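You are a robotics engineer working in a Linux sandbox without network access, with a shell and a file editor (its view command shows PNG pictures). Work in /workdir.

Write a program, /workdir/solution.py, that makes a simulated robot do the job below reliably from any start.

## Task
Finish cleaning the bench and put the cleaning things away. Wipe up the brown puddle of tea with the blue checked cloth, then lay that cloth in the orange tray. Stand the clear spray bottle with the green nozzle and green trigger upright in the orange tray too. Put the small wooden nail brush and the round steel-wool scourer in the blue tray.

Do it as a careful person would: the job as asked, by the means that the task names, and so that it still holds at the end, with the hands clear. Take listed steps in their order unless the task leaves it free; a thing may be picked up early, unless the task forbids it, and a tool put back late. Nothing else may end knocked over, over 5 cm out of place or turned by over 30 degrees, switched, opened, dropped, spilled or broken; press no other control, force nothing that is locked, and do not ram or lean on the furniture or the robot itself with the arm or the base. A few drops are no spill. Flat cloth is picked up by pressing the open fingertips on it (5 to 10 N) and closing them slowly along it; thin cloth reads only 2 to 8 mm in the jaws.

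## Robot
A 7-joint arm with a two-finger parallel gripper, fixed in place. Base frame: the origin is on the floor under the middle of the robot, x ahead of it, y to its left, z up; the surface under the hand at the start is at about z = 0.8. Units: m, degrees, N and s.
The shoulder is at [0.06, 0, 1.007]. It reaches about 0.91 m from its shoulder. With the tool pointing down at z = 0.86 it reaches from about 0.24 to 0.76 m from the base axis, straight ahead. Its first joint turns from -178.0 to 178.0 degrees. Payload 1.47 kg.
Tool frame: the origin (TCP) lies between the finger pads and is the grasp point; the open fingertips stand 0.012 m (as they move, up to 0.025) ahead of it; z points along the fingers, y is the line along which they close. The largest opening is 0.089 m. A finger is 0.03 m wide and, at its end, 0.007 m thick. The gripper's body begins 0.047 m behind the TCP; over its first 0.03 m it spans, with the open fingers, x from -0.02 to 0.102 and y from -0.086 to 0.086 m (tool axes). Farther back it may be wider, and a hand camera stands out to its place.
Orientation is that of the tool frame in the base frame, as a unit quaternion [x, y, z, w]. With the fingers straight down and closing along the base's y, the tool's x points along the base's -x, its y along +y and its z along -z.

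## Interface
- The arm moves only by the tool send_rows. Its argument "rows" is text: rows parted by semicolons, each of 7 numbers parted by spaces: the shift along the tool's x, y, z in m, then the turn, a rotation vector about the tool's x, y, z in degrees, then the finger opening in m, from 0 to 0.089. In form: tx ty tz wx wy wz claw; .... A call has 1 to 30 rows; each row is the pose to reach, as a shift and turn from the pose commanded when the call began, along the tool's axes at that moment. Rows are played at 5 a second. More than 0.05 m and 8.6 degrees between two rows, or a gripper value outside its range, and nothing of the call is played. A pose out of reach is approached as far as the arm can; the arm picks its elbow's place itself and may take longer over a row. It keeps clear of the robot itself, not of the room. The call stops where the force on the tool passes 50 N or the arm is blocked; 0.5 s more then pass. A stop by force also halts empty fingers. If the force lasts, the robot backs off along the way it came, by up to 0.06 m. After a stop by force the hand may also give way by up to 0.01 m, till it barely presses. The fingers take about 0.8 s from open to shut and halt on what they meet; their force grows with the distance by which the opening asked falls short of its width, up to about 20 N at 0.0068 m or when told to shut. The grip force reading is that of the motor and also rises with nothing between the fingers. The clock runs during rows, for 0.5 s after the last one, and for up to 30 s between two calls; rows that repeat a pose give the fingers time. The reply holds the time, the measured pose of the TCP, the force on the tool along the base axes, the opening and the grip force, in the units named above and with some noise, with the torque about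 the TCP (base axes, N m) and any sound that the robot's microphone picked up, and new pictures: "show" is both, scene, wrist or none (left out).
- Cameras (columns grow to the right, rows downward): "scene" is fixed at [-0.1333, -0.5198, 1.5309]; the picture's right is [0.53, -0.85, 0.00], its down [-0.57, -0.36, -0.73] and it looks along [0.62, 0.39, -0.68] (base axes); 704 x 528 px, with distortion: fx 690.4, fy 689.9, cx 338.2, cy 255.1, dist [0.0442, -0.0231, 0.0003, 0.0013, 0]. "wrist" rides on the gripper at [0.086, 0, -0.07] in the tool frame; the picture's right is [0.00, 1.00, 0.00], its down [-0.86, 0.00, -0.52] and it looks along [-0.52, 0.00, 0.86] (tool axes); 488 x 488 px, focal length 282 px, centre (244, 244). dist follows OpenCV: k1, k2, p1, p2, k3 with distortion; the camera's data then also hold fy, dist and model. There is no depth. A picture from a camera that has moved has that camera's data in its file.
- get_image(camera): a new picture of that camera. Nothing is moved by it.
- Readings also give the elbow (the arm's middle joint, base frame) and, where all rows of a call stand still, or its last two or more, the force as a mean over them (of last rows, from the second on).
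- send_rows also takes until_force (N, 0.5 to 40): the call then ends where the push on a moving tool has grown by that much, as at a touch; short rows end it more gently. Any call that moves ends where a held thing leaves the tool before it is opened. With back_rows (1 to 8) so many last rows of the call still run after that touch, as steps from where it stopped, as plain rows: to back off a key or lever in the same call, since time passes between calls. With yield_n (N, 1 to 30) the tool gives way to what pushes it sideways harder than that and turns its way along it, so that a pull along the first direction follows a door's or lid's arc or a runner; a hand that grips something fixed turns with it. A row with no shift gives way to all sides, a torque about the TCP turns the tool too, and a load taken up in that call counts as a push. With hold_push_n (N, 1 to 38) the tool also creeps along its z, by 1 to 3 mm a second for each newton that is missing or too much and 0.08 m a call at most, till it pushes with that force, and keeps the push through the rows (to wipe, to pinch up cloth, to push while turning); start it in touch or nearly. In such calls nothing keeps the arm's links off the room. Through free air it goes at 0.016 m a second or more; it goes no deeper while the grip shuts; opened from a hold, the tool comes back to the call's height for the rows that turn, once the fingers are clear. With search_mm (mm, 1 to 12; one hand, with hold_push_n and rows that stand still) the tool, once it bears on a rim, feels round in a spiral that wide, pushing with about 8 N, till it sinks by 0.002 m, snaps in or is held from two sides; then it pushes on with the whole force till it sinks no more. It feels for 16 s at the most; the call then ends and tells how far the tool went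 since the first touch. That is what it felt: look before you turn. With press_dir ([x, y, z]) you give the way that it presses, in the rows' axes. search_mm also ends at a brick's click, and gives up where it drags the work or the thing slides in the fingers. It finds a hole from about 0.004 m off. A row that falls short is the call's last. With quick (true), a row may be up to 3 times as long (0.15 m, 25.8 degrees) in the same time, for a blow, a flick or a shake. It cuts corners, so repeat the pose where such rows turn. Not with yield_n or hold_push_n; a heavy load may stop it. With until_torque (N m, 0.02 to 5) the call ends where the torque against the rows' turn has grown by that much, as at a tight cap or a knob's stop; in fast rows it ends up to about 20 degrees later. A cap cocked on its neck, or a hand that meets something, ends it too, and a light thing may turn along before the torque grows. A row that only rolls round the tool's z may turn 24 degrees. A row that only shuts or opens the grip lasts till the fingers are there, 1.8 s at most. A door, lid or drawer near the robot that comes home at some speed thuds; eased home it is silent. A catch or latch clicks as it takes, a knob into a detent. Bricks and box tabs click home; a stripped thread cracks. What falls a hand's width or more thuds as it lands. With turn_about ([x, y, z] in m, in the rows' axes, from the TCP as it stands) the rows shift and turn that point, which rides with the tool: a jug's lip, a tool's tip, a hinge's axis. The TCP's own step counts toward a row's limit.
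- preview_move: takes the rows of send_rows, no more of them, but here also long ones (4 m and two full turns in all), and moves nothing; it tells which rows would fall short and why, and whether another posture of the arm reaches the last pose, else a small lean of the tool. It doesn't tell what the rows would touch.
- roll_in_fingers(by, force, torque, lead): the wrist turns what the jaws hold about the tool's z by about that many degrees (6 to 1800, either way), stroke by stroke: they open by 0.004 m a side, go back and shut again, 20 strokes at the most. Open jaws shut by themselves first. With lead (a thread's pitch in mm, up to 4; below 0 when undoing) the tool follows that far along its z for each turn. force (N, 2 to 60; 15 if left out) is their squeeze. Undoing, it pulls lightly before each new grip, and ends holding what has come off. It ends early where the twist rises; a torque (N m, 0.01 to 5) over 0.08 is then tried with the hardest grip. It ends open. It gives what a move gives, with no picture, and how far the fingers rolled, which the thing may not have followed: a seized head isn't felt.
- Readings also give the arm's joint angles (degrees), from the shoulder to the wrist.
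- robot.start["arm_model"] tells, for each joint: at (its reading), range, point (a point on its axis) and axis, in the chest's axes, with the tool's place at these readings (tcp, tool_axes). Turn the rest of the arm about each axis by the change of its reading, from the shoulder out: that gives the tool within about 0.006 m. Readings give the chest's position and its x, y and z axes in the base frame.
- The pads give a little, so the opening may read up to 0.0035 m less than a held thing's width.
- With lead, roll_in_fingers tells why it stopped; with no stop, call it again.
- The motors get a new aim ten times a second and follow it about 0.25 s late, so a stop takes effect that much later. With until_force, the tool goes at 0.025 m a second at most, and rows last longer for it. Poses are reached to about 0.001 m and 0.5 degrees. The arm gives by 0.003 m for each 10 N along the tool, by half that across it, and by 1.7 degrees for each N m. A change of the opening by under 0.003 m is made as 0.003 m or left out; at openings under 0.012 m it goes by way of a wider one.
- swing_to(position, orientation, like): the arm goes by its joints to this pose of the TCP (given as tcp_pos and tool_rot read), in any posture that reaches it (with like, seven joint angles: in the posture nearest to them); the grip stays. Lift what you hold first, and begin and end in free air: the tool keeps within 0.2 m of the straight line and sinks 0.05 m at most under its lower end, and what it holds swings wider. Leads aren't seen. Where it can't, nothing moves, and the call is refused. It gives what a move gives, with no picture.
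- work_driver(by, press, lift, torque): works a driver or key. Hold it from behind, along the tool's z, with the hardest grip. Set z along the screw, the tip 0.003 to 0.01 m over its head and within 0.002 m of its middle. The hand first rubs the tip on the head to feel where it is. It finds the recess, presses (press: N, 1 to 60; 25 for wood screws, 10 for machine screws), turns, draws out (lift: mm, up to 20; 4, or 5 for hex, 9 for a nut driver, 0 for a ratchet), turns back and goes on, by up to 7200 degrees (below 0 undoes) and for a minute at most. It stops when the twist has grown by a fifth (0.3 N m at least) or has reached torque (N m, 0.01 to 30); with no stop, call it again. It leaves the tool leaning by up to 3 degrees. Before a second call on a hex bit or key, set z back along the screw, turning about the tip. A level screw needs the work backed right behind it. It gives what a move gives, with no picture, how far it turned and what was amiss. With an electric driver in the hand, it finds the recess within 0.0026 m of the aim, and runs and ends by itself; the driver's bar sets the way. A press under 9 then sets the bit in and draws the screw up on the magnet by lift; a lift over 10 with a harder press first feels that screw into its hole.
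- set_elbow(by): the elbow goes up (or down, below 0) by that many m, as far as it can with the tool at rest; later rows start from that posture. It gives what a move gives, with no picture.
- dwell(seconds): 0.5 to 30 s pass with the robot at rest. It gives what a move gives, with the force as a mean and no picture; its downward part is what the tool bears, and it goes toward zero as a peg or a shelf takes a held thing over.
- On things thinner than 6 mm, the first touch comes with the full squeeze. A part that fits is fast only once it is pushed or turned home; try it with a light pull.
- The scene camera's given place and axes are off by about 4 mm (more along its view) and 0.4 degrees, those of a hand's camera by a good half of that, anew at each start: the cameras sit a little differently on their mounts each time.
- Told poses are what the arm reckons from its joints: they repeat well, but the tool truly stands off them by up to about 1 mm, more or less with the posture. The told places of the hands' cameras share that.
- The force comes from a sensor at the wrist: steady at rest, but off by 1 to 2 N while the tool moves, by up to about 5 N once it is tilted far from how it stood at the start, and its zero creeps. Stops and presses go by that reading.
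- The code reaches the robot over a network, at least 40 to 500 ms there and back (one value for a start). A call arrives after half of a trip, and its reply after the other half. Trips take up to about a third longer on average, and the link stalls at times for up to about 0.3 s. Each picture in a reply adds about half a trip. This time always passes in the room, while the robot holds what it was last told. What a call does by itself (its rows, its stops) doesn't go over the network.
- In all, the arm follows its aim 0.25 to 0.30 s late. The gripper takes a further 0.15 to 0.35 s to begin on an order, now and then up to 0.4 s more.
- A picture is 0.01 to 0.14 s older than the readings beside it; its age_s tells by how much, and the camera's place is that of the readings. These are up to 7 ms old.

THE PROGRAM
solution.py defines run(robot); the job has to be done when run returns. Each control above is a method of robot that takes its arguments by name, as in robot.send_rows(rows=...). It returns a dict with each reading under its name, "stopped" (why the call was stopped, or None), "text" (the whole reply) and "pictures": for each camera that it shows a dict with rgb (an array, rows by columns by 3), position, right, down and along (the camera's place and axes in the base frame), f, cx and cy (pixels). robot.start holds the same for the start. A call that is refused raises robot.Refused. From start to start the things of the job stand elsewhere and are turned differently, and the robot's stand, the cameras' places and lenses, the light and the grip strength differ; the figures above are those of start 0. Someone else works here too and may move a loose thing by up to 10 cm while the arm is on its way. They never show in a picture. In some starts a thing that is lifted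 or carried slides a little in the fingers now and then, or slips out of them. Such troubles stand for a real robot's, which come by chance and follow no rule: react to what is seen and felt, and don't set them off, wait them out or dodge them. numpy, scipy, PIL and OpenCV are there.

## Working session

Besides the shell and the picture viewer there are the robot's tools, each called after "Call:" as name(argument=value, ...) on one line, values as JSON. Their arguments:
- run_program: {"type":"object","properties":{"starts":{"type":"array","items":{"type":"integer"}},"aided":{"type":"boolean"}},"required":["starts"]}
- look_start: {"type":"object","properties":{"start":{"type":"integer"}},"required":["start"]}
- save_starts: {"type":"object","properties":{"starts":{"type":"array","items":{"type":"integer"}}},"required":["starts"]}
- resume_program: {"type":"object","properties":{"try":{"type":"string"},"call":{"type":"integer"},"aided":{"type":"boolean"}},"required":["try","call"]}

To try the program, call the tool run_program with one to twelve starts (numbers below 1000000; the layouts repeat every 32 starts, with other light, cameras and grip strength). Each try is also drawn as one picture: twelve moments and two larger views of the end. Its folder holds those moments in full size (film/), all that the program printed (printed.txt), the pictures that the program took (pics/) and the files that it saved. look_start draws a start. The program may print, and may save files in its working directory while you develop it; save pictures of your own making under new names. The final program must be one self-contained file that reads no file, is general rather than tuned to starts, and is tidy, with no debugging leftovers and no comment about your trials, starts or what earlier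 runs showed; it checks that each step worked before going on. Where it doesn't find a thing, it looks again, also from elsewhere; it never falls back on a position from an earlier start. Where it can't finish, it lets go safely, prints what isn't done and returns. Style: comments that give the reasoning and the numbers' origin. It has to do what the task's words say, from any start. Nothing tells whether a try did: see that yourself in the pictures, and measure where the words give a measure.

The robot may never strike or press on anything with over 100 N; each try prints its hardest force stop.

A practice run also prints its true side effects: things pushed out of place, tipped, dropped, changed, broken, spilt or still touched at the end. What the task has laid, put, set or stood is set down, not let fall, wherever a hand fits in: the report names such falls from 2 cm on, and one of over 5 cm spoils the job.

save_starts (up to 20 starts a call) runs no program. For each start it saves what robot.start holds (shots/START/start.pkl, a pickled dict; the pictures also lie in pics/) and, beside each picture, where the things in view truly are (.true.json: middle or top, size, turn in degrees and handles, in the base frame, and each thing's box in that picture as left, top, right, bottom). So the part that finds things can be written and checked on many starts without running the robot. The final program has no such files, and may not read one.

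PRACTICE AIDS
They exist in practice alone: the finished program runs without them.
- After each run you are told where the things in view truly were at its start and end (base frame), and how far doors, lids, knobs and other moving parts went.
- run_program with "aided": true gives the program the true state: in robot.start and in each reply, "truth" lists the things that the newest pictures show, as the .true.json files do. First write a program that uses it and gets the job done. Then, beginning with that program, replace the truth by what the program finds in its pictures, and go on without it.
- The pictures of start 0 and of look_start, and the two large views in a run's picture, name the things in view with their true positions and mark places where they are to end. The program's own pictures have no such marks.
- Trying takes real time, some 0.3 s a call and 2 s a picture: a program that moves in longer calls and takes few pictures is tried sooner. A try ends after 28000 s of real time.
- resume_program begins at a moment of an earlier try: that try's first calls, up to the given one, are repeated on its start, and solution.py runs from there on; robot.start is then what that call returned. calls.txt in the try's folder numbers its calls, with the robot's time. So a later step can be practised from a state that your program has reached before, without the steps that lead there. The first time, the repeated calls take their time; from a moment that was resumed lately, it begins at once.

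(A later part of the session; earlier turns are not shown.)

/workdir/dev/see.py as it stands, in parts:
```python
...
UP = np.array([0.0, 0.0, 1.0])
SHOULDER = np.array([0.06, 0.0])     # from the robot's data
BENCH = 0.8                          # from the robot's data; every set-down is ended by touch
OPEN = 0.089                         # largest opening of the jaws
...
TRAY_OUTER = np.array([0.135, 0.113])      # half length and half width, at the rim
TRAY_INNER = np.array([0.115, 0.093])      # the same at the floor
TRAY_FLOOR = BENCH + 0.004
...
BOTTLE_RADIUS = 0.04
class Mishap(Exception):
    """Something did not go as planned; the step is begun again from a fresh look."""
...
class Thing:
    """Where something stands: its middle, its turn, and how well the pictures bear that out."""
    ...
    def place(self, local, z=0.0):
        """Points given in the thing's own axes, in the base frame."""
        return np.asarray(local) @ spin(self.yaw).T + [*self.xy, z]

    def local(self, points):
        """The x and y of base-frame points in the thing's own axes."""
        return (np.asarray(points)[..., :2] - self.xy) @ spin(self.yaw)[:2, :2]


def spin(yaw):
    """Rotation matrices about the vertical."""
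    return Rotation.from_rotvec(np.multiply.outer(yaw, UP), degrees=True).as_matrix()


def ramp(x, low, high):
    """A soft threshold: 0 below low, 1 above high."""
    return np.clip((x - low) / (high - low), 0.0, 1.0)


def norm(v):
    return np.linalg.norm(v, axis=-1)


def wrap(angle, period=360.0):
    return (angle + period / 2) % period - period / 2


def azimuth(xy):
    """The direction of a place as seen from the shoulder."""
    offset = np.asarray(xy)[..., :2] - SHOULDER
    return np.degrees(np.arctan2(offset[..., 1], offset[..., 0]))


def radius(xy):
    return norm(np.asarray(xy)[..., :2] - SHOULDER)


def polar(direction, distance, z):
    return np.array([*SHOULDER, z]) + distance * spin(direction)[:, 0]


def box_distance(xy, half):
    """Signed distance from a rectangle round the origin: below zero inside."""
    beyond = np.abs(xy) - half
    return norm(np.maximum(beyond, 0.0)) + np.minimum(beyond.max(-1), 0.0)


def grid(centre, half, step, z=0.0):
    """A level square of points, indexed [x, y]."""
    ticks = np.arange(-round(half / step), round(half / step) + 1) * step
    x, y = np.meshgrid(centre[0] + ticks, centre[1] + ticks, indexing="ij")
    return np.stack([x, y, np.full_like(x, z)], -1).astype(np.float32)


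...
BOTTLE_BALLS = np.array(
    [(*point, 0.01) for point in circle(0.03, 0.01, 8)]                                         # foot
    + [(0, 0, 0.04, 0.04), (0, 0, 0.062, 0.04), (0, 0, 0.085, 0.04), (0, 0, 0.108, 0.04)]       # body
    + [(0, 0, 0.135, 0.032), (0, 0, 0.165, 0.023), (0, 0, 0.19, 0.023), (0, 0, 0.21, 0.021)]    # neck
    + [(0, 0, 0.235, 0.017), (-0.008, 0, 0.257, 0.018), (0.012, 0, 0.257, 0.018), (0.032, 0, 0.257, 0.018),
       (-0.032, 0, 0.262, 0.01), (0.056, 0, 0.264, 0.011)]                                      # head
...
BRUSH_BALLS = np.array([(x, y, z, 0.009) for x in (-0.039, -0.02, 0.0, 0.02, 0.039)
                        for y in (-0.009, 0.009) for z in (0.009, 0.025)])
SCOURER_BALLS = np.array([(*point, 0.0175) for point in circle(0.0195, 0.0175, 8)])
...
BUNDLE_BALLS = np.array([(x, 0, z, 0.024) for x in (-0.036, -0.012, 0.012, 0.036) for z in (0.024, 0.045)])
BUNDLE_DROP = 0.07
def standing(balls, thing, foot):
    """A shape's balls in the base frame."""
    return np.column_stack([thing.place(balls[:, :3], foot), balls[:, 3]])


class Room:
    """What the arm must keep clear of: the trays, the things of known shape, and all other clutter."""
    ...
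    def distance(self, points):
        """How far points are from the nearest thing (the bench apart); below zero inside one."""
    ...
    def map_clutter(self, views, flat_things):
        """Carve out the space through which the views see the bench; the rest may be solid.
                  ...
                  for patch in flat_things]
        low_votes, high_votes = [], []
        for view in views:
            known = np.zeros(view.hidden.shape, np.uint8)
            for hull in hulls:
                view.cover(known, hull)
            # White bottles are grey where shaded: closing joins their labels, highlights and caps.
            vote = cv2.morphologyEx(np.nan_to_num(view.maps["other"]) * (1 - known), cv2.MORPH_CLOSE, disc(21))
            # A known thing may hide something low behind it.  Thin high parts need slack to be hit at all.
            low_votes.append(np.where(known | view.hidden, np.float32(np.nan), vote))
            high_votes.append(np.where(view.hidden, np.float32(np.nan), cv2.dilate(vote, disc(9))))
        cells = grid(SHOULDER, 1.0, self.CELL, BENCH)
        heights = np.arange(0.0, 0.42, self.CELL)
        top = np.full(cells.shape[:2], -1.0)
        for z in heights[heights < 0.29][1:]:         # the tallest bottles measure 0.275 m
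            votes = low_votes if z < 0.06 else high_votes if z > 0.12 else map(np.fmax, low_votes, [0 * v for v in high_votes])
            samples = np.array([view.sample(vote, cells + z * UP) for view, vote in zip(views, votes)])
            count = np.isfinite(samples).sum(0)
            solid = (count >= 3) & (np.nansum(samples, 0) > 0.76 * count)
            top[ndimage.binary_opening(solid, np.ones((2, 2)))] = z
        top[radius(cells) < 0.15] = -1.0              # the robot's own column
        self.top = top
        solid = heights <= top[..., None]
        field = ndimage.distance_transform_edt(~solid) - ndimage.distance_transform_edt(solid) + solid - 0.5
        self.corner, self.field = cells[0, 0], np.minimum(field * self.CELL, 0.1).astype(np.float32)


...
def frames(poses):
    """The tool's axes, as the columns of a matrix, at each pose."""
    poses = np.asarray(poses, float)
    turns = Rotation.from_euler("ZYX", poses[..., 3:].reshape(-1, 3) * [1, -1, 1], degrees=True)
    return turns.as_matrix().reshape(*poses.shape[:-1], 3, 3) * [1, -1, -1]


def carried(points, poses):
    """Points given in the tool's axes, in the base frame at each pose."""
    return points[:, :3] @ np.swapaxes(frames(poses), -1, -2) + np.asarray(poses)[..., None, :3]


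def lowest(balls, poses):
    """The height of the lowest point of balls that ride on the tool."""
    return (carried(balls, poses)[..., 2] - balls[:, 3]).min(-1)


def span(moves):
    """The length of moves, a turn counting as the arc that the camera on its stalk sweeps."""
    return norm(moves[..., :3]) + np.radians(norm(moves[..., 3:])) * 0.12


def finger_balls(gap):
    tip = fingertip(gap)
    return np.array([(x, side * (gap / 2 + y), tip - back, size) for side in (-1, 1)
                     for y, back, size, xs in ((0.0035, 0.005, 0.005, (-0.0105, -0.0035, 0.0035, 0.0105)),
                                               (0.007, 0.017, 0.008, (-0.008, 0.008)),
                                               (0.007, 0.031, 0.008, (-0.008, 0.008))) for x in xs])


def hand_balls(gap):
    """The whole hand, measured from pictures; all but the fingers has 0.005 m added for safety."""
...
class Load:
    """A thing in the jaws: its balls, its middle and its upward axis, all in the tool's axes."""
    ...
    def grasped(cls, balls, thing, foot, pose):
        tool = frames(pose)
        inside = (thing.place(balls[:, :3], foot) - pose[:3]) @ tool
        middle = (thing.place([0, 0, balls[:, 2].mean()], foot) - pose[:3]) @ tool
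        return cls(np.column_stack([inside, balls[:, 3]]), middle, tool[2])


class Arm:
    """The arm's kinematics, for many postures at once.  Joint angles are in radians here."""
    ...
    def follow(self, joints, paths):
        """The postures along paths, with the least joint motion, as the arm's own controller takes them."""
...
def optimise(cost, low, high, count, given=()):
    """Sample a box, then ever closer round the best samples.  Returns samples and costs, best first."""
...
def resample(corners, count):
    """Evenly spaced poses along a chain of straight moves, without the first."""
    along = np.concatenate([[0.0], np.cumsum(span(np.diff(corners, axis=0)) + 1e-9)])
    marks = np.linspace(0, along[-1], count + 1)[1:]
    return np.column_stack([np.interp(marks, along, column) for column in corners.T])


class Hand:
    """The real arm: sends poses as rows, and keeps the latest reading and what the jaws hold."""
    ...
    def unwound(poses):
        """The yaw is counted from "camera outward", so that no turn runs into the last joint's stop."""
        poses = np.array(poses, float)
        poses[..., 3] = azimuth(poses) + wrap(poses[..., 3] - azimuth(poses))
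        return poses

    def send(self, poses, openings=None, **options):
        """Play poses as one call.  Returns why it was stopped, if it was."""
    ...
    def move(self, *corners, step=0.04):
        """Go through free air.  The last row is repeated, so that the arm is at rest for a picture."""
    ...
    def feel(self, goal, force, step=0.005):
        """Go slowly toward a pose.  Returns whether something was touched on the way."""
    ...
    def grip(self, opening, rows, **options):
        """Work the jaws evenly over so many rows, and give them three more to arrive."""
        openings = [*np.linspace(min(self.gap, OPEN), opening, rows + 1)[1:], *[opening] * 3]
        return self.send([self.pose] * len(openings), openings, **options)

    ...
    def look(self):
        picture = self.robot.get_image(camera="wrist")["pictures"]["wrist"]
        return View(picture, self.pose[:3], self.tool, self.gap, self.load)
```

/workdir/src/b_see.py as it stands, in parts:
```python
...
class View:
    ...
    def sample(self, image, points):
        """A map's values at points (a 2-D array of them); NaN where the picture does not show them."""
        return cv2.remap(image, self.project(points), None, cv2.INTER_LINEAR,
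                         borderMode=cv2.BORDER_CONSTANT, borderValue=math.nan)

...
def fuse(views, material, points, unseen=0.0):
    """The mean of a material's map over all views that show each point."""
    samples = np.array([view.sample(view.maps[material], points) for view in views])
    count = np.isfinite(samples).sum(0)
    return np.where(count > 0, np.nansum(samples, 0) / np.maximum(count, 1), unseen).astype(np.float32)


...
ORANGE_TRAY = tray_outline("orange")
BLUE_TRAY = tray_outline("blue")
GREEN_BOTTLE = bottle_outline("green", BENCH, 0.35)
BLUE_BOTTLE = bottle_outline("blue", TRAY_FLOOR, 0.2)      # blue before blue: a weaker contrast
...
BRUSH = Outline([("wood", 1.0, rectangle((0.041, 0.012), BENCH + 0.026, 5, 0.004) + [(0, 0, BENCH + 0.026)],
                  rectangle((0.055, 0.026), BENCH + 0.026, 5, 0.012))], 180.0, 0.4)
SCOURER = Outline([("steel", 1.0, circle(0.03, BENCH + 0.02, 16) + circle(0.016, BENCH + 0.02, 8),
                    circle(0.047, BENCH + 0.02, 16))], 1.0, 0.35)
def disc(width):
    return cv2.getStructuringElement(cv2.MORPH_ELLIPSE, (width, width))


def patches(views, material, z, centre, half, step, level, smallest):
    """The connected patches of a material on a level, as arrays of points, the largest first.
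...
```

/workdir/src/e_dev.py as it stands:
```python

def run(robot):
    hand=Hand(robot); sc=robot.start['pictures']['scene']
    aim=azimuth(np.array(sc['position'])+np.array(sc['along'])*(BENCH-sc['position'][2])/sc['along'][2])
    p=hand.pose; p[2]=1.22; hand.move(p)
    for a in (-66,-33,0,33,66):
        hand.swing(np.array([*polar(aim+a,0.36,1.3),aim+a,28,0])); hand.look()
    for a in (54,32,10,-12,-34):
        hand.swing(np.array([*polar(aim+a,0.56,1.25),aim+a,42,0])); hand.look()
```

View /workdir/view/m1.png

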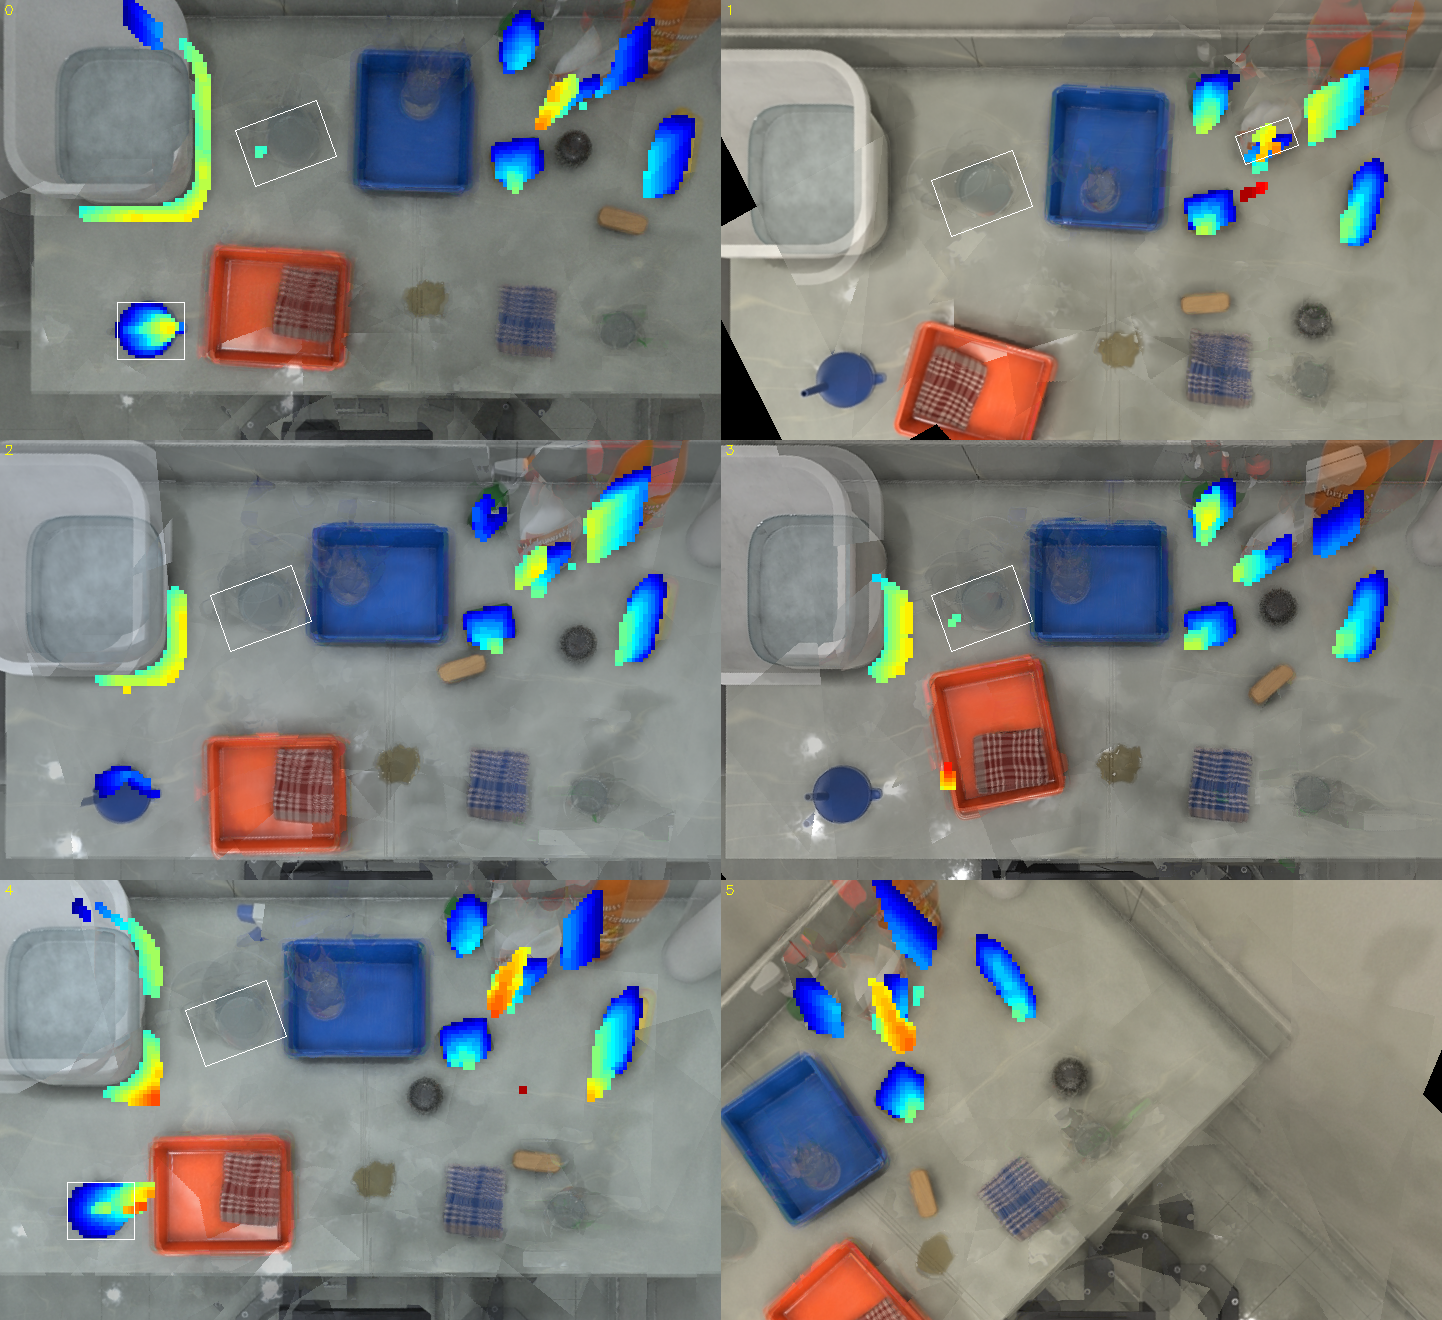

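```bash
cd /workdir; python - <<'E'
s=open('src/c_room.py').read()
a=s.index('            # A known thing may hide'); b=s.index('        self.top = top')
s=s[:a]+'''            # A known thing may hide something low behind it.  Thin high parts need slack to be hit at all.
            low_votes.append(np.where(known | view.hidden, np.float32(np.nan), vote))
            high_votes.append(np.where(view.hidden, np.float32(np.nan), cv2.dilate(vote, disc(5))))
        cells = grid(SHOULDER, 1.0, self.CELL, BENCH)
        heights = np.arange(0.0, 0.42, self.CELL)
        top = np.full(cells.shape[:2], -1.0)
        possible = radius(cells) > 0.15               # nearer in is the robot's own column
        for z in heights[heights < 0.29][1:]:         # the tallest bottles measure 0.275 m
            votes = low_votes if z < 0.06 else high_votes
            samples = np.array([view.sample(vote, cells + z * UP) for view, vote in zip(views, votes)])
            count = np.isfinite(samples).sum(0)
            solid = possible & (count >= 3) & (np.nansum(samples, 0) > 0.76 * count)
            top[ndimage.binary_opening(solid, np.ones((2, 2)))] = z
            if z < 0.06 <= z + self.CELL:             # nothing floats; a trigger overhangs by 0.05 m at most
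                possible = ndimage.distance_transform_edt(top < 0) * self.CELL < 0.055
'''+s[b:]
open('src/c_room.py','w').write(s)
E
cat > src/e_plan.py <<'E'


@dataclass
class Approach:
    """A pose of the hand, the hover pose from which it is reached in a straight line, and its merit."""
    pose: np.ndarray
    hover: np.ndarray
    cost: float
    clearance: float


class Planner:
    """Tries poses and paths on the model of the arm, and picks those with the most room."""

    def __init__(self, arm, hand, room):
        self.arm, self.hand, self.room = arm, hand, room

    def assess(self, paths, balls, checked):
        """Clearance and strain at the last so many poses of paths that begin where the arm is."""
        joints = self.arm.follow(self.hand.joints, paths)[:, -checked:]
        paths = paths[:, -checked:]
        links, strain = self.arm.links(joints.reshape(-1, 7), paths.reshape(-1, 6))
        clearance = np.minimum((self.room.distance(links) - Arm.RADII).min(-1).reshape(-1, checked),
                               (self.room.distance(carried(balls, paths)) - balls[:, 3]).min(-1))
        return clearance, strain.reshape(-1, checked)

    def approaches(self, poses_of, low, high, balls, rise, count=1200):
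        """The best ways to a pose, best first.

        `poses_of` turns samples from the box (low, high) into poses and a cost of their own.  The way
        in is searched too, anywhere from straight down to along the fingers.
        """
        def hovers(poses, slant):
            way = frames(poses)[..., 2]
            way = way / -way[:, 2:] * slant[:, None] - UP * (1 - slant[:, None])
            return poses - np.pad(way * rise, ((0, 0), (0, 3)))

        def tried(samples):
            poses, own_cost = poses_of(samples[:, :-1])
            poses = self.hand.unwound(poses)
            hover = hovers(poses, samples[:, -1])
            paths = np.concatenate([np.linspace(self.hand.pose, hover, 7, axis=1)[:, 1:],
                                    np.linspace(hover, poses, 5, axis=1)[:, 1:]], 1)
            clearance, strain = self.assess(paths, balls, 5)
            clearance, strain = clearance.min(1), strain.max(1)
            cost = own_cost + 2 * tightness(clearance, 0.008) + 3 * strain ** 2 + 30 * np.maximum(strain - 1, 0)
            return poses, hover, cost, np.where(strain < 1, clearance, -1.0)

        samples, _ = optimise(lambda samples: tried(samples)[2], [*low, 0.0], [*high, 1.0], count)
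        return [Approach(*parts) for parts in zip(*tried(samples[:count // 2]))]

    def route(self, approach, balls, low):
        """A path to a hover pose by way of two free points.  `low` is the least height for the TCP."""
        start, goal, load = self.hand.pose, approach.hover, self.hand.load
        low, high = min(low, start[2], goal[2]), max(1.2, start[2], goal[2])
        stations = int(np.clip(span(goal - start) / 0.02, 12, 36))

        def corners(samples):
            vias = samples.reshape(-1, 2, 5)          # share of the way, share of the turn, x, y, height
            poses = start + (goal - start) * vias[..., [0, 0, 0, 1, 1, 1]]
            poses[..., :2] += 0.25 * vias[..., 2:4] * np.abs(vias[..., 2:4])
            poses[..., 2] = low + (high - low) * vias[..., 4] ** 2
            return np.concatenate([np.tile(start, (len(poses), 1, 1)), poses, np.tile(goal, (len(poses), 1, 1))], 1)

        def tried(samples):
            chains = corners(samples)
            paths = np.array([resample(chain, stations) for chain in chains])
            clearance, strain = self.assess(paths, balls, stations)
            each = 1 + 8 * tightness(clearance, 0.012) + 4 * strain ** 2 + 100 * np.maximum(strain - 1, 0)
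            each += 4 * ramp(radius(paths), 0.62, 0.77)        # the tall bottles stand at the back of the bench
            if load is not None:                               # carried low, a thing that slips has not far to fall
                each += 20 * (paths[..., 2] - low)
            cost = each.mean(1) * span(np.diff(chains, axis=1)).sum(1)
            return cost, np.where(strain < 1, clearance, -1.0).min(1)

        straight = [value for share in (1 / 3, 2 / 3) for value in
                    (share, share, 0, 0, math.sqrt((start[2] + share * (goal[2] - start[2]) - low) / (high - low)))]
        best = np.array([straight])
        if load is not None or tried(best)[1][0] < 0.03:
            best = optimise(lambda samples: tried(samples)[0], [0, 0, -1, -1, 0, 0.4, 0.3, -1, -1, 0],
                            [0.6, 0.7, 1, 1, 1, 1, 1, 1, 1, 1], 150, best)[0][:1]
        return corners(best)[0, 1:], tried(best)[1][0]


def tightness(clearance, scale):
    """A cost that fades with the room to spare and grows evenly with any overlap."""
    return np.exp(-np.maximum(clearance, 0.0) / scale) + np.maximum(-clearance, 0.0) / scale * 2
E
cat > src/f_job.py <<'E'


# --------------------------------------------------------------------------------------- the job

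ATTEMPTS = 5
HIGH = 1.2            # from this height of the TCP up, even a swing clears the tallest bottle (1.076)
CARRY_HEIGHT = 0.03   # a carried thing's least height over the bench: room for it to slide in the jaws
SET_DOWN_RISE = 0.08  # a thing hovers this high over the tray's floor, so 0.03 over its rim


@dataclass
class Kind:
    """How one of the solid things is found and handled."""
    outline: Outline
    balls: np.ndarray
    tray: str
    opening: float        # of the jaws as they come down round it
    held: tuple           # the least and the greatest reading of the jaws that hold it
    release: float        # the opening that frees it


KINDS = {
    # taken by the flat sides of its head, which read 0.027
    "bottle": Kind(GREEN_BOTTLE, BOTTLE_BALLS, "orange", 0.06, (0.015, 0.04), 0.06),
    "brush": Kind(BRUSH, BRUSH_BALLS, "blue", 0.058, (0.015, 0.045), 0.052),
    # 0.074 across; the jaws squash it to 0.043
    "scourer": Kind(SCOURER, SCOURER_BALLS, "blue", OPEN, (0.015, 0.072), 0.085),
}
BOTTLE_GRIP = 0.245       # height of the TCP over the bottle's foot: the pads cover the head, clear of the trigger
CLOTH_OPENING = 0.055     # gathers a fold in the cloth's middle and leaves the rest to hang


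def overview(xy, direction=0.0):
    """A pose from which the camera looks straight down on a place, with the fingers out of the way."""
    heading = float(azimuth(xy)) + direction
    return np.array([*polar(heading, np.clip(radius(xy) - 0.09, 0.28, 0.6), HIGH + 0.02), heading, 30.0, 0.0])


class Job:
    def __init__(self, robot):
        self.robot = robot
        self.hand, self.room = Hand(robot), Room()
        self.planner = Planner(Arm(robot.start), self.hand, self.room)
        self.things = {}          # where each thing was last seen
        self.tea = []             # the patches of tea last seen
        self.spill = None         # the middle of the puddle as first seen
        self.ahead = 0.0          # the direction of the middle of the work

    # ---- finding things

    def find(self, name, views, centre=SHOULDER, half=1.0):
        if name == "cloth":
            return self.find_cloth(views, centre, half)
        if name in ("orange", "blue"):
            return (ORANGE_TRAY if name == "orange" else BLUE_TRAY).find(views, centre, half)
        return KINDS[name].outline.find(views, centre, half)

    def find_cloth(self, views, centre, half):
        """The largest patch of blue checks that is not part of some blue plastic thing."""
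        for patch in patches(views, "checks", BENCH + 0.01, centre, half, 0.003, 0.35, 0.02):
            plastic = fuse(views, "blue", np.insert(patch[::4], 2, BENCH + 0.01, 1)[None]).mean()
            if len(patch) * 0.003 ** 2 > 0.002 and plastic < 0.55:       # even bundled it covers 0.005 m2
                _, (length, width), yaw = cv2.minAreaRect(patch.astype(np.float32))
                cloth = Thing(patch.mean(0), wrap(yaw + 90 * (width > length), 180.0))
                cloth.patch = patch
                return cloth
        return None

    def find_tea(self, views, centre, half, smallest):
        found = patches(views, "tea", BENCH, centre, half, smallest / 4, 0.4, smallest)
        return [patch for patch in found
                if all(box_distance(tray.local(patch.mean(0)), TRAY_OUTER) > 0 for tray in self.room.trays.values())
                and self.room.distance(np.append(patch.mean(0), BENCH + 0.01)) > 0.004]

    def note(self, name, thing):
        """Keep a thing's place, and its shape among what the arm must avoid."""
        self.things[name] = thing
        if name in ("orange", "blue"):
            self.room.trays[name] = thing
        elif name in KINDS:
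            self.room.balls[name] = standing(KINDS[name].balls, thing, BENCH)

    def note_blue_bottle(self, views):
        """The blue-topped bottle stays where it is, in the blue tray, and has to be worked round."""
        tray = self.things["blue"]
        bottle = BLUE_BOTTLE.find(views, tray.xy, 0.12, lambda p: box_distance(tray.local(p), TRAY_INNER) < -0.025)
        if bottle is not None:
            self.room.balls["blue bottle"] = standing(BOTTLE_BALLS, bottle, TRAY_FLOOR)

    def look_from(self, pose):
        self.rise()
        self.hand.swing(pose)
        return self.hand.look()

    def ring(self, directions, distance, z, lean):
        return [self.look_from(np.array([*polar(a, distance, z), a, lean, 0.0])) for a in directions]

    def survey(self):
        """Look the bench over from two arcs, find everything, and map the clutter."""
        camera = self.robot.start["pictures"]["scene"]      # the fixed camera is aimed at the work
        self.ahead = float(azimuth(np.array(camera["position"]) + np.array(camera["along"])
                                   * (BENCH - camera["position"][2]) / camera["along"][2]))
        self.hand.opening = OPEN
        self.hand.move(np.array([*self.hand.pose[:2], HIGH + 0.02, *self.hand.pose[3:]]))
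        views = self.ring(self.ahead + np.linspace(-50, 70, 5), 0.36, 1.3, 28)
        names = ("orange", "blue", "cloth", *KINDS)
        directions = [azimuth(thing.xy) for thing in (self.find(name, views) for name in names) if thing]
        if len(directions) == len(names):
            self.ahead = (min(directions) + max(directions)) / 2
        views += self.ring(self.ahead + np.array([70]), 0.3, 1.3, 28)
        views += self.ring(self.ahead + np.linspace(50, -45, 7), 0.5, 1.4, 42)
        for name in names:
            thing = self.find(name, views)
            if thing is not None:
                self.note(name, thing)
        if "blue" in self.things:
            self.note_blue_bottle(views)
        self.tea = self.find_tea(views, SHOULDER, 0.9, 0.012)[:1]
        self.room.map_clutter(views, self.tea + [self.things[name].patch for name in ("cloth",) if name in self.things])

    def locate(self, name):
        """Look for a thing where it was last seen, then from either side of that, then everywhere."""
        views = []
        if name in self.things:
            last = self.things[name].xy
            for direction in (0, 14, -14):
                views.append(self.look_from(overview(last, direction)))
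                thing = self.find(name, views, last, 0.25)
                if thing is not None and norm(thing.xy - last) < 0.04:
                    break
                if thing is not None:       # it has moved: make sure of it from straight above
                    views.append(self.look_from(overview(thing.xy)))
                    thing = self.find(name, views, thing.xy, 0.1)
                    if thing is not None:
                        break
        if not views or thing is None:
            views = self.ring(self.ahead + np.linspace(-90, 90, 7), 0.36, 1.3, 28)
            views += self.ring(self.ahead + np.linspace(70, -70, 7), 0.56, 1.25, 36)
            thing = self.find(name, views)
        if thing is None:
            raise Mishap(f"the {name} is nowhere to be seen")
        self.note(name, thing)
        return thing

    def in_tray(self, name, tray):
        thing, tray = self.things[name], self.things[tray]
        if name == "cloth":
            return (box_distance(tray.local(thing.patch), TRAY_OUTER) < 0).mean() > 0.95
        return box_distance(tray.local(thing.xy), TRAY_INNER) < -0.01

    # ---- moving about

    def balls(self, *openings):
        """The hand at one or more openings, with whatever it holds."""
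        load = [] if self.hand.load is None else [self.hand.load.balls]
        return np.vstack([hand_balls(max(openings)), finger_balls(min(openings)), *load])

    def travel(self, approach):
        """Go to an approach's hover pose."""
        load = self.hand.load
        low = BENCH + 0.08
        if load is not None:
            low = BENCH + CARRY_HEIGHT + approach.hover[2] - lowest(load.balls, approach.hover)
        balls = self.balls(self.hand.gap, self.hand.gap if load else self.hand.opening)
        corners, clearance = self.planner.route(approach, balls, low)
        here = self.planner.assess(self.hand.pose[None, None], balls, 1)[0].item()
        if clearance < min(here, approach.clearance, 0.0) - 0.004:
            raise Mishap("there is no clear way for the arm")
        self.hand.move(*corners, step=0.04 if load is None else 0.03)

    def rise(self):
        """Bring the empty hand up clear of everything."""
        pose = self.hand.pose
        if pose[2] < HIGH - 0.01:
            goal = np.array([*polar(azimuth(pose), np.clip(radius(pose), 0.3, 0.54), HIGH), *pose[3:]])
            balls = self.balls(self.hand.gap)
            self.hand.opening = min(self.hand.opening, OPEN)
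            self.hand.move(*self.planner.route(Approach(goal, goal, 0.0, 0.0), balls, pose[2])[0])
        self.hand.opening = OPEN

    def home_in(self, name, plan, opening):
        """Hover over a thing, look once more from there, and follow it if it has been moved."""
        thing = self.things[name]
        for _ in range(4):
            self.room.balls.pop(name, None)
            approach = plan(thing)
            self.note(name, thing)
            self.hand.opening = opening
            self.travel(approach)
            seen = self.find(name, [self.hand.look()], thing.xy, 0.15)
            if seen is None:
                raise Mishap(f"the {name} is no longer under the hand")
            self.note(name, seen)
            if norm(seen.xy - thing.xy) < (0.02 if name == "cloth" else 0.008):
                turn = wrap(seen.yaw - thing.yaw, 180.0) * (name in ("bottle", "brush"))
                if abs(turn) < 8:
                    shift = np.array([*(seen.xy - thing.xy), 0, turn, 0, 0]) * (name != "cloth")
                    self.room.balls.pop(name, None)
                    self.hand.move(approach.hover + shift)
                    return Approach(approach.pose + shift, approach.hover + shift, approach.cost, approach.clearance)
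            thing = seen
        raise Mishap(f"the {name} does not stay put")

    def best(self, approaches, what):
        if approaches[0].clearance < -0.006:       # the shapes' own margins allow that much
            raise Mishap(f"there is no room for the hand to {what}")
        return approaches[0]

    # ---- choosing grasps and places

    def plan_pinch(self, cloth):
        def poses_of(samples):
            yaw = cloth.yaw + 90 + 180 * np.round(samples[:, 2]) + samples[:, 3]
            poses = np.column_stack([cloth.xy + samples[:, :2], np.full(len(yaw), BENCH + 0.026), yaw, 0 * yaw, 0 * yaw])
            return poses, (norm(samples[:, :2]) / 0.015) ** 2 + (samples[:, 3] / 40) ** 2

        return self.best(self.planner.approaches(poses_of, [-0.015, -0.015, 0, -45], [0.015, 0.015, 1, 45],
                                                 self.balls(CLOTH_OPENING, 0.0), 0.11, 400), "pinch the cloth")

    def plan_bottle_grasp(self, bottle):
        def poses_of(samples):
            yaw = bottle.yaw + 180 * np.round(samples[:, 0])
            poses = np.column_stack([np.tile([*bottle.xy, BENCH + BOTTLE_GRIP], (len(yaw), 1)), yaw, 0 * yaw, 0 * yaw])
            return poses, np.abs(wrap(yaw - azimuth(bottle.xy))) / 180

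        return self.best(self.planner.approaches(poses_of, [0], [1], self.balls(KINDS["bottle"].opening), 0.08, 30),
                         "take the bottle")

    def plan_low_grasp(self, name, thing, lean):
        """A grasp from above on the brush or the scourer, leaning about as its place in the tray needs."""
        kind = KINDS[name]
        fingers = finger_balls(0.04)

        def poses_of(samples):
            along, turn, tilt = samples[:, 0], samples[:, 1], samples[:, 2:]
            yaw = thing.yaw + 180 * np.round(turn / 180) if name == "brush" else azimuth(thing.xy) + turn
            poses = np.column_stack([np.zeros((len(yaw), 3)), yaw, tilt])
            poses[:, 2] = BENCH + 0.005 - lowest(fingers, poses)
            way = frames(poses)[..., 2]       # the middle of the pads goes to the thing's upper half
            poses[:, :2] = (thing.xy + np.outer(along, spin(thing.yaw)[:2, 0])
                            - way[:, :2] * ((BENCH + 0.021 - poses[:, 2]) / way[:, 2])[:, None])
            return poses, ((along / 0.025) ** 2 + ((tilt[:, 0] - lean) / 25) ** 2 + (tilt[:, 1] / 9) ** 2
                           + (wrap(yaw - azimuth(thing.xy)) / 150) ** 2)

        reach = 0.022 if name == "brush" else 0.0
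        return self.best(self.planner.approaches(poses_of, [-reach, -180, -30, -22], [reach, 180, 38, 22],
                                                 self.balls(kind.opening, 0.04), 0.08), f"take the {name}")

    def plan_places(self, name, tray, load, release, spot_cost=None, free_lean=False, count=1500):
        """Ways to set a load down in a tray, best first.  `spot_cost` rates where its balls come to lie."""
        tray = self.things[tray]
        hand, fingers = hand_balls(release), finger_balls(self.hand.gap if self.hand.load else 0.04)

        def poses_of(samples):
            poses = np.column_stack([np.zeros((len(samples), 3)), azimuth(tray.xy) + samples[:, 2], samples[:, 3:]])
            level = poses * [1, 1, 1, 1, 0, 0] if free_lean else poses
            poses[:, 2] = np.maximum(TRAY_FLOOR - lowest(load.balls, level), TRAY_FLOOR + 0.002 - lowest(fingers, poses))
            spots = tray.place(np.pad(samples[:, :2], ((0, 0), (0, 1))))
            poses[:, :2] = spots[:, :2] - (frames(level) @ load.middle)[:, :2]
            tilt = np.degrees(np.arccos(np.clip((frames(level) @ load.upward)[:, 2], -1, 1)))
            cost = (tilt / (14 if name == "brush" else 22)) ** 2 + (samples[:, 2] / 200) ** 2
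            if free_lean:
                cost += (samples[:, 3] / 35) ** 2 + (samples[:, 4] / 16) ** 2
            # Clear things such as the jug do not show in the map, so the hand's low parts stay over the tray.
            parts = carried(hand, poses)
            beyond = np.where(parts[..., 2] < BENCH + 0.17, box_distance(tray.local(parts), TRAY_OUTER) + hand[:, 3], 0)
            cost += (ramp(beyond.max(1), 0.0, 0.1) * 2.5) ** 2
            if spot_cost is not None:
                cost += spot_cost(carried(load.balls, poses), spots)
            return poses, cost

        swing = 1.0 if name in ("brush", "scourer") else 0.0      # the bottle must stay upright, the cloth hangs
        inner = TRAY_INNER - 0.02
        balls = np.vstack([hand, fingers, load.balls])
        return self.planner.approaches(poses_of, [*-inner, -160, -15 * swing, -25 * swing],
                                       [*inner, 160, 38 * swing, 25 * swing], balls, SET_DOWN_RISE, count)

    def free_floor(self):
        """Look into the orange tray.  Returns a function: how far points are from the cloths in it."""
        last = self.things["orange"].xy
        views = [self.look_from(overview(last, direction)) for direction in (-15, 15)]
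        tray = self.find("orange", views, last, 0.2) or self.locate("orange")
        self.note("orange", tray)
        step = 0.002
        cells = grid((0, 0), TRAY_INNER[0], step)
        fabric = cv2.GaussianBlur(fuse(views, "fabric", tray.place(cells, TRAY_FLOOR + 0.008)), (0, 0), 2) > 0.5
        fabric = ndimage.binary_opening(fabric & (box_distance(cells[..., :2], TRAY_INNER) < 0), disc(7))
        fabric[0, 0] = True         # a corner outside the floor, for a tray with no cloth in it
        field = (ndimage.distance_transform_edt(~fabric) - ndimage.distance_transform_edt(fabric)) * step
        self.fabric = fabric
        return lambda points: ndimage.map_coordinates(
            field, np.moveaxis((tray.local(points) - cells[0, 0, :2]) / step, -1, 0), order=1, mode="nearest")

    # ---- taking and setting down

    def check_hold(self, name, least, most):
        if not least < self.hand.gap < most:
            raise Mishap(f"the jaws do not hold the {name}")

    def take(self, name, plan):
        kind = KINDS[name]
        approach = self.home_in(name, plan, kind.opening)
        if self.hand.feel(approach.pose, 3.0) and self.hand.pose[2] - approach.pose[2] > 0.006:
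            self.hand.move(approach.hover)
            raise Mishap(f"the fingers met something on their way round the {name}")
        self.hand.grip(0.0, 8)
        self.check_hold(name, *kind.held)
        self.hand.load = Load.grasped(kind.balls, self.things[name], BENCH, self.hand.pose)
        lift = CARRY_HEIGHT / 0.08 if name == "bottle" else 0.7
        self.hand.move(approach.pose + (approach.hover - approach.pose) * lift, step=0.012)
        self.check_hold(name, *kind.held)

    def set_down(self, name, approach, release):
        """Lower the load until the tray bears it, let go, and back off the way the hand came."""
        self.travel(approach)
        down = (approach.pose - approach.hover) / SET_DOWN_RISE
        if not self.hand.feel(approach.pose - 0.025 * down, 2.0):
            self.hand.feel(approach.pose + 0.015 * down, 2.0, 0.003)
        pose = self.hand.pose
        if pose[2] - approach.pose[2] > 0.035:
            self.hand.move(approach.hover)
            raise Mishap(f"the {name} met something above the tray's floor")
        middle = carried(self.hand.load.middle[None], pose)[0]
        self.things[name] = Thing(middle[:2], self.things[name].yaw)
        self.hand.grip(release, 6)
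        self.hand.load = None
        self.hand.move(approach.hover, step=0.012)

    # ---- the steps

    def look_for_tea(self, views):
        self.tea = self.find_tea(views, self.spill, 0.16, 0.005)

    def pinch_cloth(self):
        approach = self.home_in("cloth", self.plan_pinch, CLOTH_OPENING)
        if not self.hand.feel(approach.pose - 0.012 * np.append(UP, [0, 0, 0]), 5.0):
            raise Mishap("the fingers found nothing to press on")
        self.hand.send([self.hand.pose] * 5, hold_push_n=7)         # the task gives 5 to 10 N
        self.hand.grip(0.0, 18, hold_push_n=7)
        pose = self.hand.pose
        self.hand.load = Load.grasped(BUNDLE_BALLS, Thing(pose[:2], pose[3]), pose[2] - BUNDLE_DROP, pose)
        self.hand.move(approach.hover, step=0.012)
        self.check_hold("cloth", 0.0012, 0.03)

    def wipe(self, patch):
        """Press the cloth on a patch of tea and rub in a spiral, out to its edge and back."""
        middle = (patch.min(0) + patch.max(0)) / 2
        size = float(np.clip(norm(patch - middle).max() - 0.015, 0.012, 0.035))

        def poses_of(samples):
            yaw = azimuth(middle) + samples[:, 0]
            return (np.column_stack([np.tile([*middle, BENCH + BUNDLE_DROP], (len(yaw), 1)), yaw, 0 * yaw, 0 * yaw]),
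                    (wrap(yaw - self.hand.pose[3]) / 200) ** 2)

        wide = self.balls(0.0) + [0, 0, 0, size]
        approach = self.planner.approaches(poses_of, [-160], [160], wide, 0.04, 90)[0]
        self.travel(approach)
        if not self.hand.feel(approach.pose - 0.06 * np.append(UP, [0, 0, 0]), 4.0):
            raise Mishap("the cloth did not meet the bench")
        share = np.linspace(0, 1, 57)[1:]
        reach, angle = size * np.minimum(1.0, 3 * np.minimum(share, 1 - share)), 3 * 360 * share
        for part in np.split(np.arange(len(share)), 2):
            poses = np.tile(self.hand.pose, (len(part), 1))
            poses[:, :2] = middle + reach[part, None] * spin(angle[part])[:, :2, 0]
            if self.hand.send(poses, hold_push_n=6):
                raise Mishap(self.hand.reading["stopped"])
        self.hand.move(approach.hover, step=0.015)
        self.check_hold("cloth", 0.0012, 0.03)

    def check_bench(self):
        """With the cloth in the jaws, look at the wiped place past it, from just in front."""
        def poses_of(samples):
            yaw = azimuth(self.spill) + samples[:, 0]
            xy = self.spill - 0.11 * spin(yaw)[:, :2, 0]
            return (np.column_stack([xy, BENCH + 0.15 + 0 * yaw, yaw, 22 + 0 * yaw, 0 * yaw]),
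                    (wrap(yaw - self.hand.pose[3]) / 120) ** 2)

        self.travel(self.planner.approaches(poses_of, [-160], [160], self.balls(0.0), 0.001, 90)[0])
        self.look_for_tea([self.hand.look()])

    def clean_up(self):
        """Wipe until no tea is seen, then lay the cloth in the orange tray.  True once both are so."""
        clear_of_cloths = self.free_floor()
        if self.spill is None:
            if not self.tea:
                raise Mishap("the puddle is nowhere to be seen")
            self.spill = self.tea[0].mean(0)
        self.look_for_tea([self.look_from(overview(self.spill, direction)) for direction in (10, -10)])
        self.locate("cloth")
        if self.in_tray("cloth", "orange") and not self.tea:
            return True
        self.pinch_cloth()
        for _ in range(4):
            if self.tea:
                self.wipe(self.tea[0])
                self.check_bench()
        tray = self.things["orange"]
        spots = tray.place(grid((0, 0), 0.075, 0.005).reshape(-1, 3))
        room = np.minimum(clear_of_cloths(spots), -box_distance(tray.local(spots), TRAY_INNER))
        spots, room = spots[room > 0.03, :2], room[room > 0.03]

        def spot_cost(balls, _):
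            apart = spatial.distance.cdist(balls[:, ::2, :2].reshape(-1, 2), spots).reshape(len(balls), -1, len(spots))
            left = np.minimum(apart.min(1) - 0.03, room).max(1, initial=0.0)       # the room left for the bottle
            return 4 * tightness(left - BOTTLE_RADIUS, 0.01) + 0.5 * tightness(clear_of_cloths(balls).min(1) - 0.02, 0.015)

        approach = self.best(self.plan_places("cloth", "orange", self.hand.load, 0.03, spot_cost), "lay the cloth")
        self.set_down_cloth(approach)
        return False

    def set_down_cloth(self, approach):
        self.travel(approach)
        self.hand.feel(approach.pose - 0.05 * np.append(UP, [0, 0, 0]), 2.0)
        self.things["cloth"] = Thing(self.hand.pose[:2])
        self.hand.grip(0.03, 5)
        self.hand.load = None
        self.hand.move(approach.hover - 0.02 * np.append(UP, [0, 0, 0]), step=0.012)

    def stand_bottle(self):
        self.locate("bottle")
        if self.in_tray("bottle", "orange"):
            return True
        clear_of_cloths = self.free_floor()
        self.locate("bottle")
        self.take("bottle", self.plan_bottle_grasp)
        tray, blue = self.things["orange"], self.things["blue"]

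        def spot_cost(balls, spots):
            # The arm has yet to pass the bottle on its way to the blue tray.
            sideways = np.abs(Thing(SHOULDER, azimuth(blue.xy)).local(balls)[..., 1]).min(1)
            return 3 * tightness(clear_of_cloths(spots) - BOTTLE_RADIUS, 0.008) + 0.5 * tightness(sideways - 0.1, 0.05)

        approach = self.best(self.plan_places("bottle", "orange", self.hand.load, 0.06, spot_cost), "stand the bottle")
        self.set_down("bottle", approach, 0.06)
        self.room.balls["bottle"] = np.column_stack([carried(self.last_load.balls, approach.pose), self.last_load.balls[:, 3]])
        return False

    def put_away(self, name):
        kind = KINDS[name]
        self.locate(name)
        if self.in_tray(name, "blue"):
            return True
        views = [self.look_from(overview(self.things["blue"].xy, direction)) for direction in (-8, 8)]
        self.note("blue", self.find("blue", views, self.things["blue"].xy, 0.2) or self.locate("blue"))
        self.note_blue_bottle(views)

        def trial(name, spot_cost=None):
            pose = np.array([0, 0, BENCH + 0.03, 0, 0, 0.0])
            load = Load.grasped(KINDS[name].balls, Thing(np.zeros(2)), BENCH, pose)
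            return self.plan_places(name, "blue", load, KINDS[name].release, spot_cost, True)

        spot_cost = None
        if name == "brush" and not ("scourer" in self.things and self.in_tray("scourer", "blue")):
            later = trial("scourer")
            spots, costs = np.array([a.pose[:2] for a in later]), np.array([a.cost for a in later])

            def spot_cost(balls, _):
                apart = spatial.distance.cdist(balls[:, ::4, :2].reshape(-1, 2), spots).reshape(len(balls), -1, len(spots))
                return (costs + 2 * tightness(apart.min(1) - 0.065, 0.01)).min(1)

        lean = trial(name, spot_cost)[0].pose[4]
        self.locate(name)
        self.take(name, lambda thing: self.plan_low_grasp(name, thing, lean))
        approach = self.best(self.plan_places(name, "blue", self.hand.load, kind.release, spot_cost), f"put the {name} down")
        self.set_down(name, approach, kind.release)
        return False

    def let_go(self):
        """Put down whatever the jaws may hold, right where it is, and free the hand."""
        if self.hand.load is not None and self.hand.gap > 0.0012:
            pose = self.hand.pose
            self.hand.feel(pose - np.append(UP, [0, 0, 0]) * (lowest(self.hand.load.balls, pose) - BENCH + 0.04), 2.0)
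        pose = self.hand.pose
        self.hand.load = None
        self.hand.grip(min(OPEN, self.hand.gap + 0.035), 5)
        self.hand.move(pose + np.append(-frames(pose)[:, 2] * 0.06, [0, 0, 0]), step=0.015)

    def do(self):
        self.survey()
        undone = []
        for what, step in (("wiping up the tea and laying the cloth in the orange tray", self.clean_up),
                           ("standing the bottle in the orange tray", self.stand_bottle),
                           ("putting the nail brush in the blue tray", lambda: self.put_away("brush")),
                           ("putting the scourer in the blue tray", lambda: self.put_away("scourer"))):
            for _ in range(ATTEMPTS):
                try:
                    if step():
                        break
                except Mishap as mishap:
                    print(f"While {what}: {mishap}")
                    if self.hand.pose[2] < HIGH - 0.01:
                        self.let_go()
            else:
                undone.append(what)
        self.rise()
        print("Not done: " + "; ".join(undone) if undone else "All done.")


def run(robot):
    Job(robot).do()
E
sed -i 's/        self.hand.grip(release, 6)\n        self.hand.load = None/XX/' src/f_job.py
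python - <<'E'
s=open('/workdir/src/f_job.py').read()
s=s.replace('''        middle = carried(self.hand.load.middle[None], pose)[0]
        self.things[name] = Thing(middle[:2], self.things[name].yaw)
''','''        load = self.hand.load
        self.things[name] = Thing(carried(load.middle[None], pose)[0, :2])
        self.room.balls[name] = np.column_stack([carried(load.balls, pose), load.balls[:, 3]])
''')
s=s.replace('''        self.room.balls["bottle"] = np.column_stack([carried(self.last_load.balls, approach.pose), self.last_load.balls[:, 3]])
''','')
open('/workdir/src/f_job.py','w').write(s)
E
cat > dev/hook.py <<'E'


def _hook(spy):
    import functools
    def show(v):
        if isinstance(v,Thing): return 'Thing(%.3f %.3f y%.0f s%.2f)'%(*v.xy,v.yaw,v.score)
        if isinstance(v,Approach): return 'App(%s hov%s cost %.2f clear %.3f)'%(v.pose,v.hover[:3],v.cost,v.clearance)
        if isinstance(v,list) and v and isinstance(v[0],Approach): return show(v[0])
        if isinstance(v,list) and v and isinstance(v[0],np.ndarray): return str([(len(p),p.mean(0)) for p in v])
        if isinstance(v,tuple): return ' '.join(str(x).replace('\n','') for x in v)
        return str(v)[:80]
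    def trace(cls,name,pre=False):
        if not hasattr(cls,name): return
        f=getattr(cls,name)
        @functools.wraps(f)
        def g(self,*a,**k):
            tag=name+' '+' '.join(x for x in a if isinstance(x,str))
            if pre: spy.note('==',tag)
            t=_tm.process_time()
            try: r=f(self,*a,**k)
            except Mishap as e:
                if pre: spy.note('!! MISHAP',tag,e)
                raise
            if not pre: spy.note('  >',tag,show(r),'%.1fs'%(_tm.process_time()-t))
            return r
        setattr(cls,name,g)
    for n in ('find','find_tea'): trace(Job,n)
    for n in ('approaches','route'): trace(Planner,n)
    for n in ('survey','clean_up','stand_bottle','put_away','let_go','take','set_down','wipe','pinch_cloth','check_bench','raise_bottle'): trace(Job,n,True)
E
cat > dev/build.sh <<'E'
#!/bin/bash
cd /workdir
cat src/a_head.py src/b_see.py src/c_room.py src/d_move.py src/e_plan.py src/f_job.py > dev/see.py
if [ "$1" = final ]; then cp dev/see.py solution.py; else cat dev/see.py dev/hook.py $1 dev/wrap.py > solution.py; fi
python -c "import solution"
E
chmod +x dev/build.sh; rm src/e_dev.py; dev/build.sh
```

```text
(no output)
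```

Call:
run_program(starts=[0], aided=true)

```text
start 0: the program ran to its end; ended at 470 s after 252 calls; force stops 0; side effects: none; picture: runs/009_start0/film.png
truly, at the start (base frame, m): checked cloth middle [0.367, -0.279, 0.803], its own corners [[0.434, -0.341, 0.805], [0.437, -0.337, 0.806], [0.419, -0.339, 0.809], [0.418, -0.334, 0.808]], 26% lying open; tray top [0.411, 0.139, 0.804], turned -100.0 degrees; green-topped spray bottle middle [0.35, -0.46, 0.907], turned -90.0 degrees; nail brush middle [0.515, -0.171, 0.817], turned -177.0 degrees; tray top [0.76, -0.04, 0.804], turned -90.0 degrees; steel scourer middle [0.653, -0.413, 0.817], turned 26.0 degrees; green nozzle middle [0.35, -0.406, 1.064], turned to 0.0 degrees (shut 0.0, open 90.0); green trigger middle [0.35, -0.405, 1.028], turned to -0.0 degrees (shut 0.0, open 30.0); checked cloth middle [0.411, 0.084, 0.807], its own corners [[0.466, 0.011, 0.809], [0.47, 0.015, 0.81], [0.452, 0.015, 0.813], [0.451, 0.021, 0.813]], 27% lying open; plastic tray middle [0.411, 0.139, 0.826], turned -100.0 degrees; spray head middle [0.35, -0.458, 0.941], turned -90.0 degrees; spray head middle [0.771, 0.022, 0.945], turned -97.0 degrees; blue nozzle middle [0.778, 0.073, 1.068], turned to 0.0 degrees (shut 0.0, open 90.0); blue trigger middle [0.778, 0.074, 1.032], turned to -0.0 degrees (shut 0.0, open 30.0); sponge middle [0.69, -0.26, 0.816]; blue-topped spray bottle middle [0.771, 0.019, 0.911], turned -97.0 degrees
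truly, at the end (base frame, m): checked cloth middle [0.367, 0.193, 0.819], its own corners [[0.382, 0.254, 0.805], [0.373, 0.256, 0.805], [0.359, 0.264, 0.807], [0.362, 0.259, 0.814]], 13% lying open; tray top [0.411, 0.139, 0.804], turned -100.0 degrees; green-topped spray bottle middle [0.35, -0.46, 0.907], turned -90.0 degrees; nail brush middle [0.796, -0.094, 0.821], turned -129.0 degrees; tray top [0.76, -0.04, 0.804], turned -90.0 degrees; steel scourer middle [0.721, -0.073, 0.821], turned 78.0 degrees; spray head middle [0.771, 0.022, 0.945], turned -97.0 degrees; blue nozzle middle [0.778, 0.073, 1.068], turned to 0.0 degrees (shut 0.0, open 90.0); blue trigger middle [0.778, 0.074, 1.032], turned to -0.0 degrees (shut 0.0, open 30.0); blue-topped spray bottle middle [0.771, 0.019, 0.911], turned -97.0 degrees; kitchen cleaner trigger middle [0.817, -0.336, 1.025], turned to -0.0 degrees (shut 0.0, open 20.0); plastic tray middle [0.76, -0.04, 0.826], turned -90.0 degrees; soap dispenser pump middle [0.91, -0.25, 0.958], slid to -0.0 (shut 0.0, open 0.013); measuring jug middle [0.725, 0.2, 0.872], turned 110.0 degrees
truly, parts that move: green nozzle turns from 0 (shut) to 90 (open) degrees: 0 at the start, 0 to 0 on the way, 0 at the end; green trigger turns from 0 (shut) to 30 (open) degrees: -0 at the start, -0 to -0 on the way, -0 at the end; blue nozzle turns from 0 (shut) to 90 (open) degrees: 0 at the start, 0 to 0 on the way, 0 at the end; blue trigger turns from 0 (shut) to 30 (open) degrees: -0 at the start, -0 to -0 on the way, -0 at the end; right double base unit door turns from 0 (shut) to 108 (open) degrees: 0 at the start, 0 to 0 on the way, 0 at the end; left double base unit door turns from 0 (shut) to 108 (open) degrees: 0 at the start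, 0 to 0 on the way, 0 at the end; second drawer slides from 0 (shut) to 475 (open) mm: 0 at the start, 0 to 0 on the way, 0 at the end; kitchen cleaner trigger turns from 0 (shut) to 20 (open) degrees: -0 at the start, -0 to -0 on the way, -0 at the end
While standing the bottle in the orange tray: the bottle is no longer under the hand
While standing the bottle in the orange tray: the bottle is no longer under the hand
While standing the bottle in the orange tray: the bottle is no longer under the hand
While standing the bottle in the orange tray: the bottle is no longer under the hand
While standing the bottle in the orange tray: the bottle is no longer under the hand
Not done: standing the bottle in the orange tray
```

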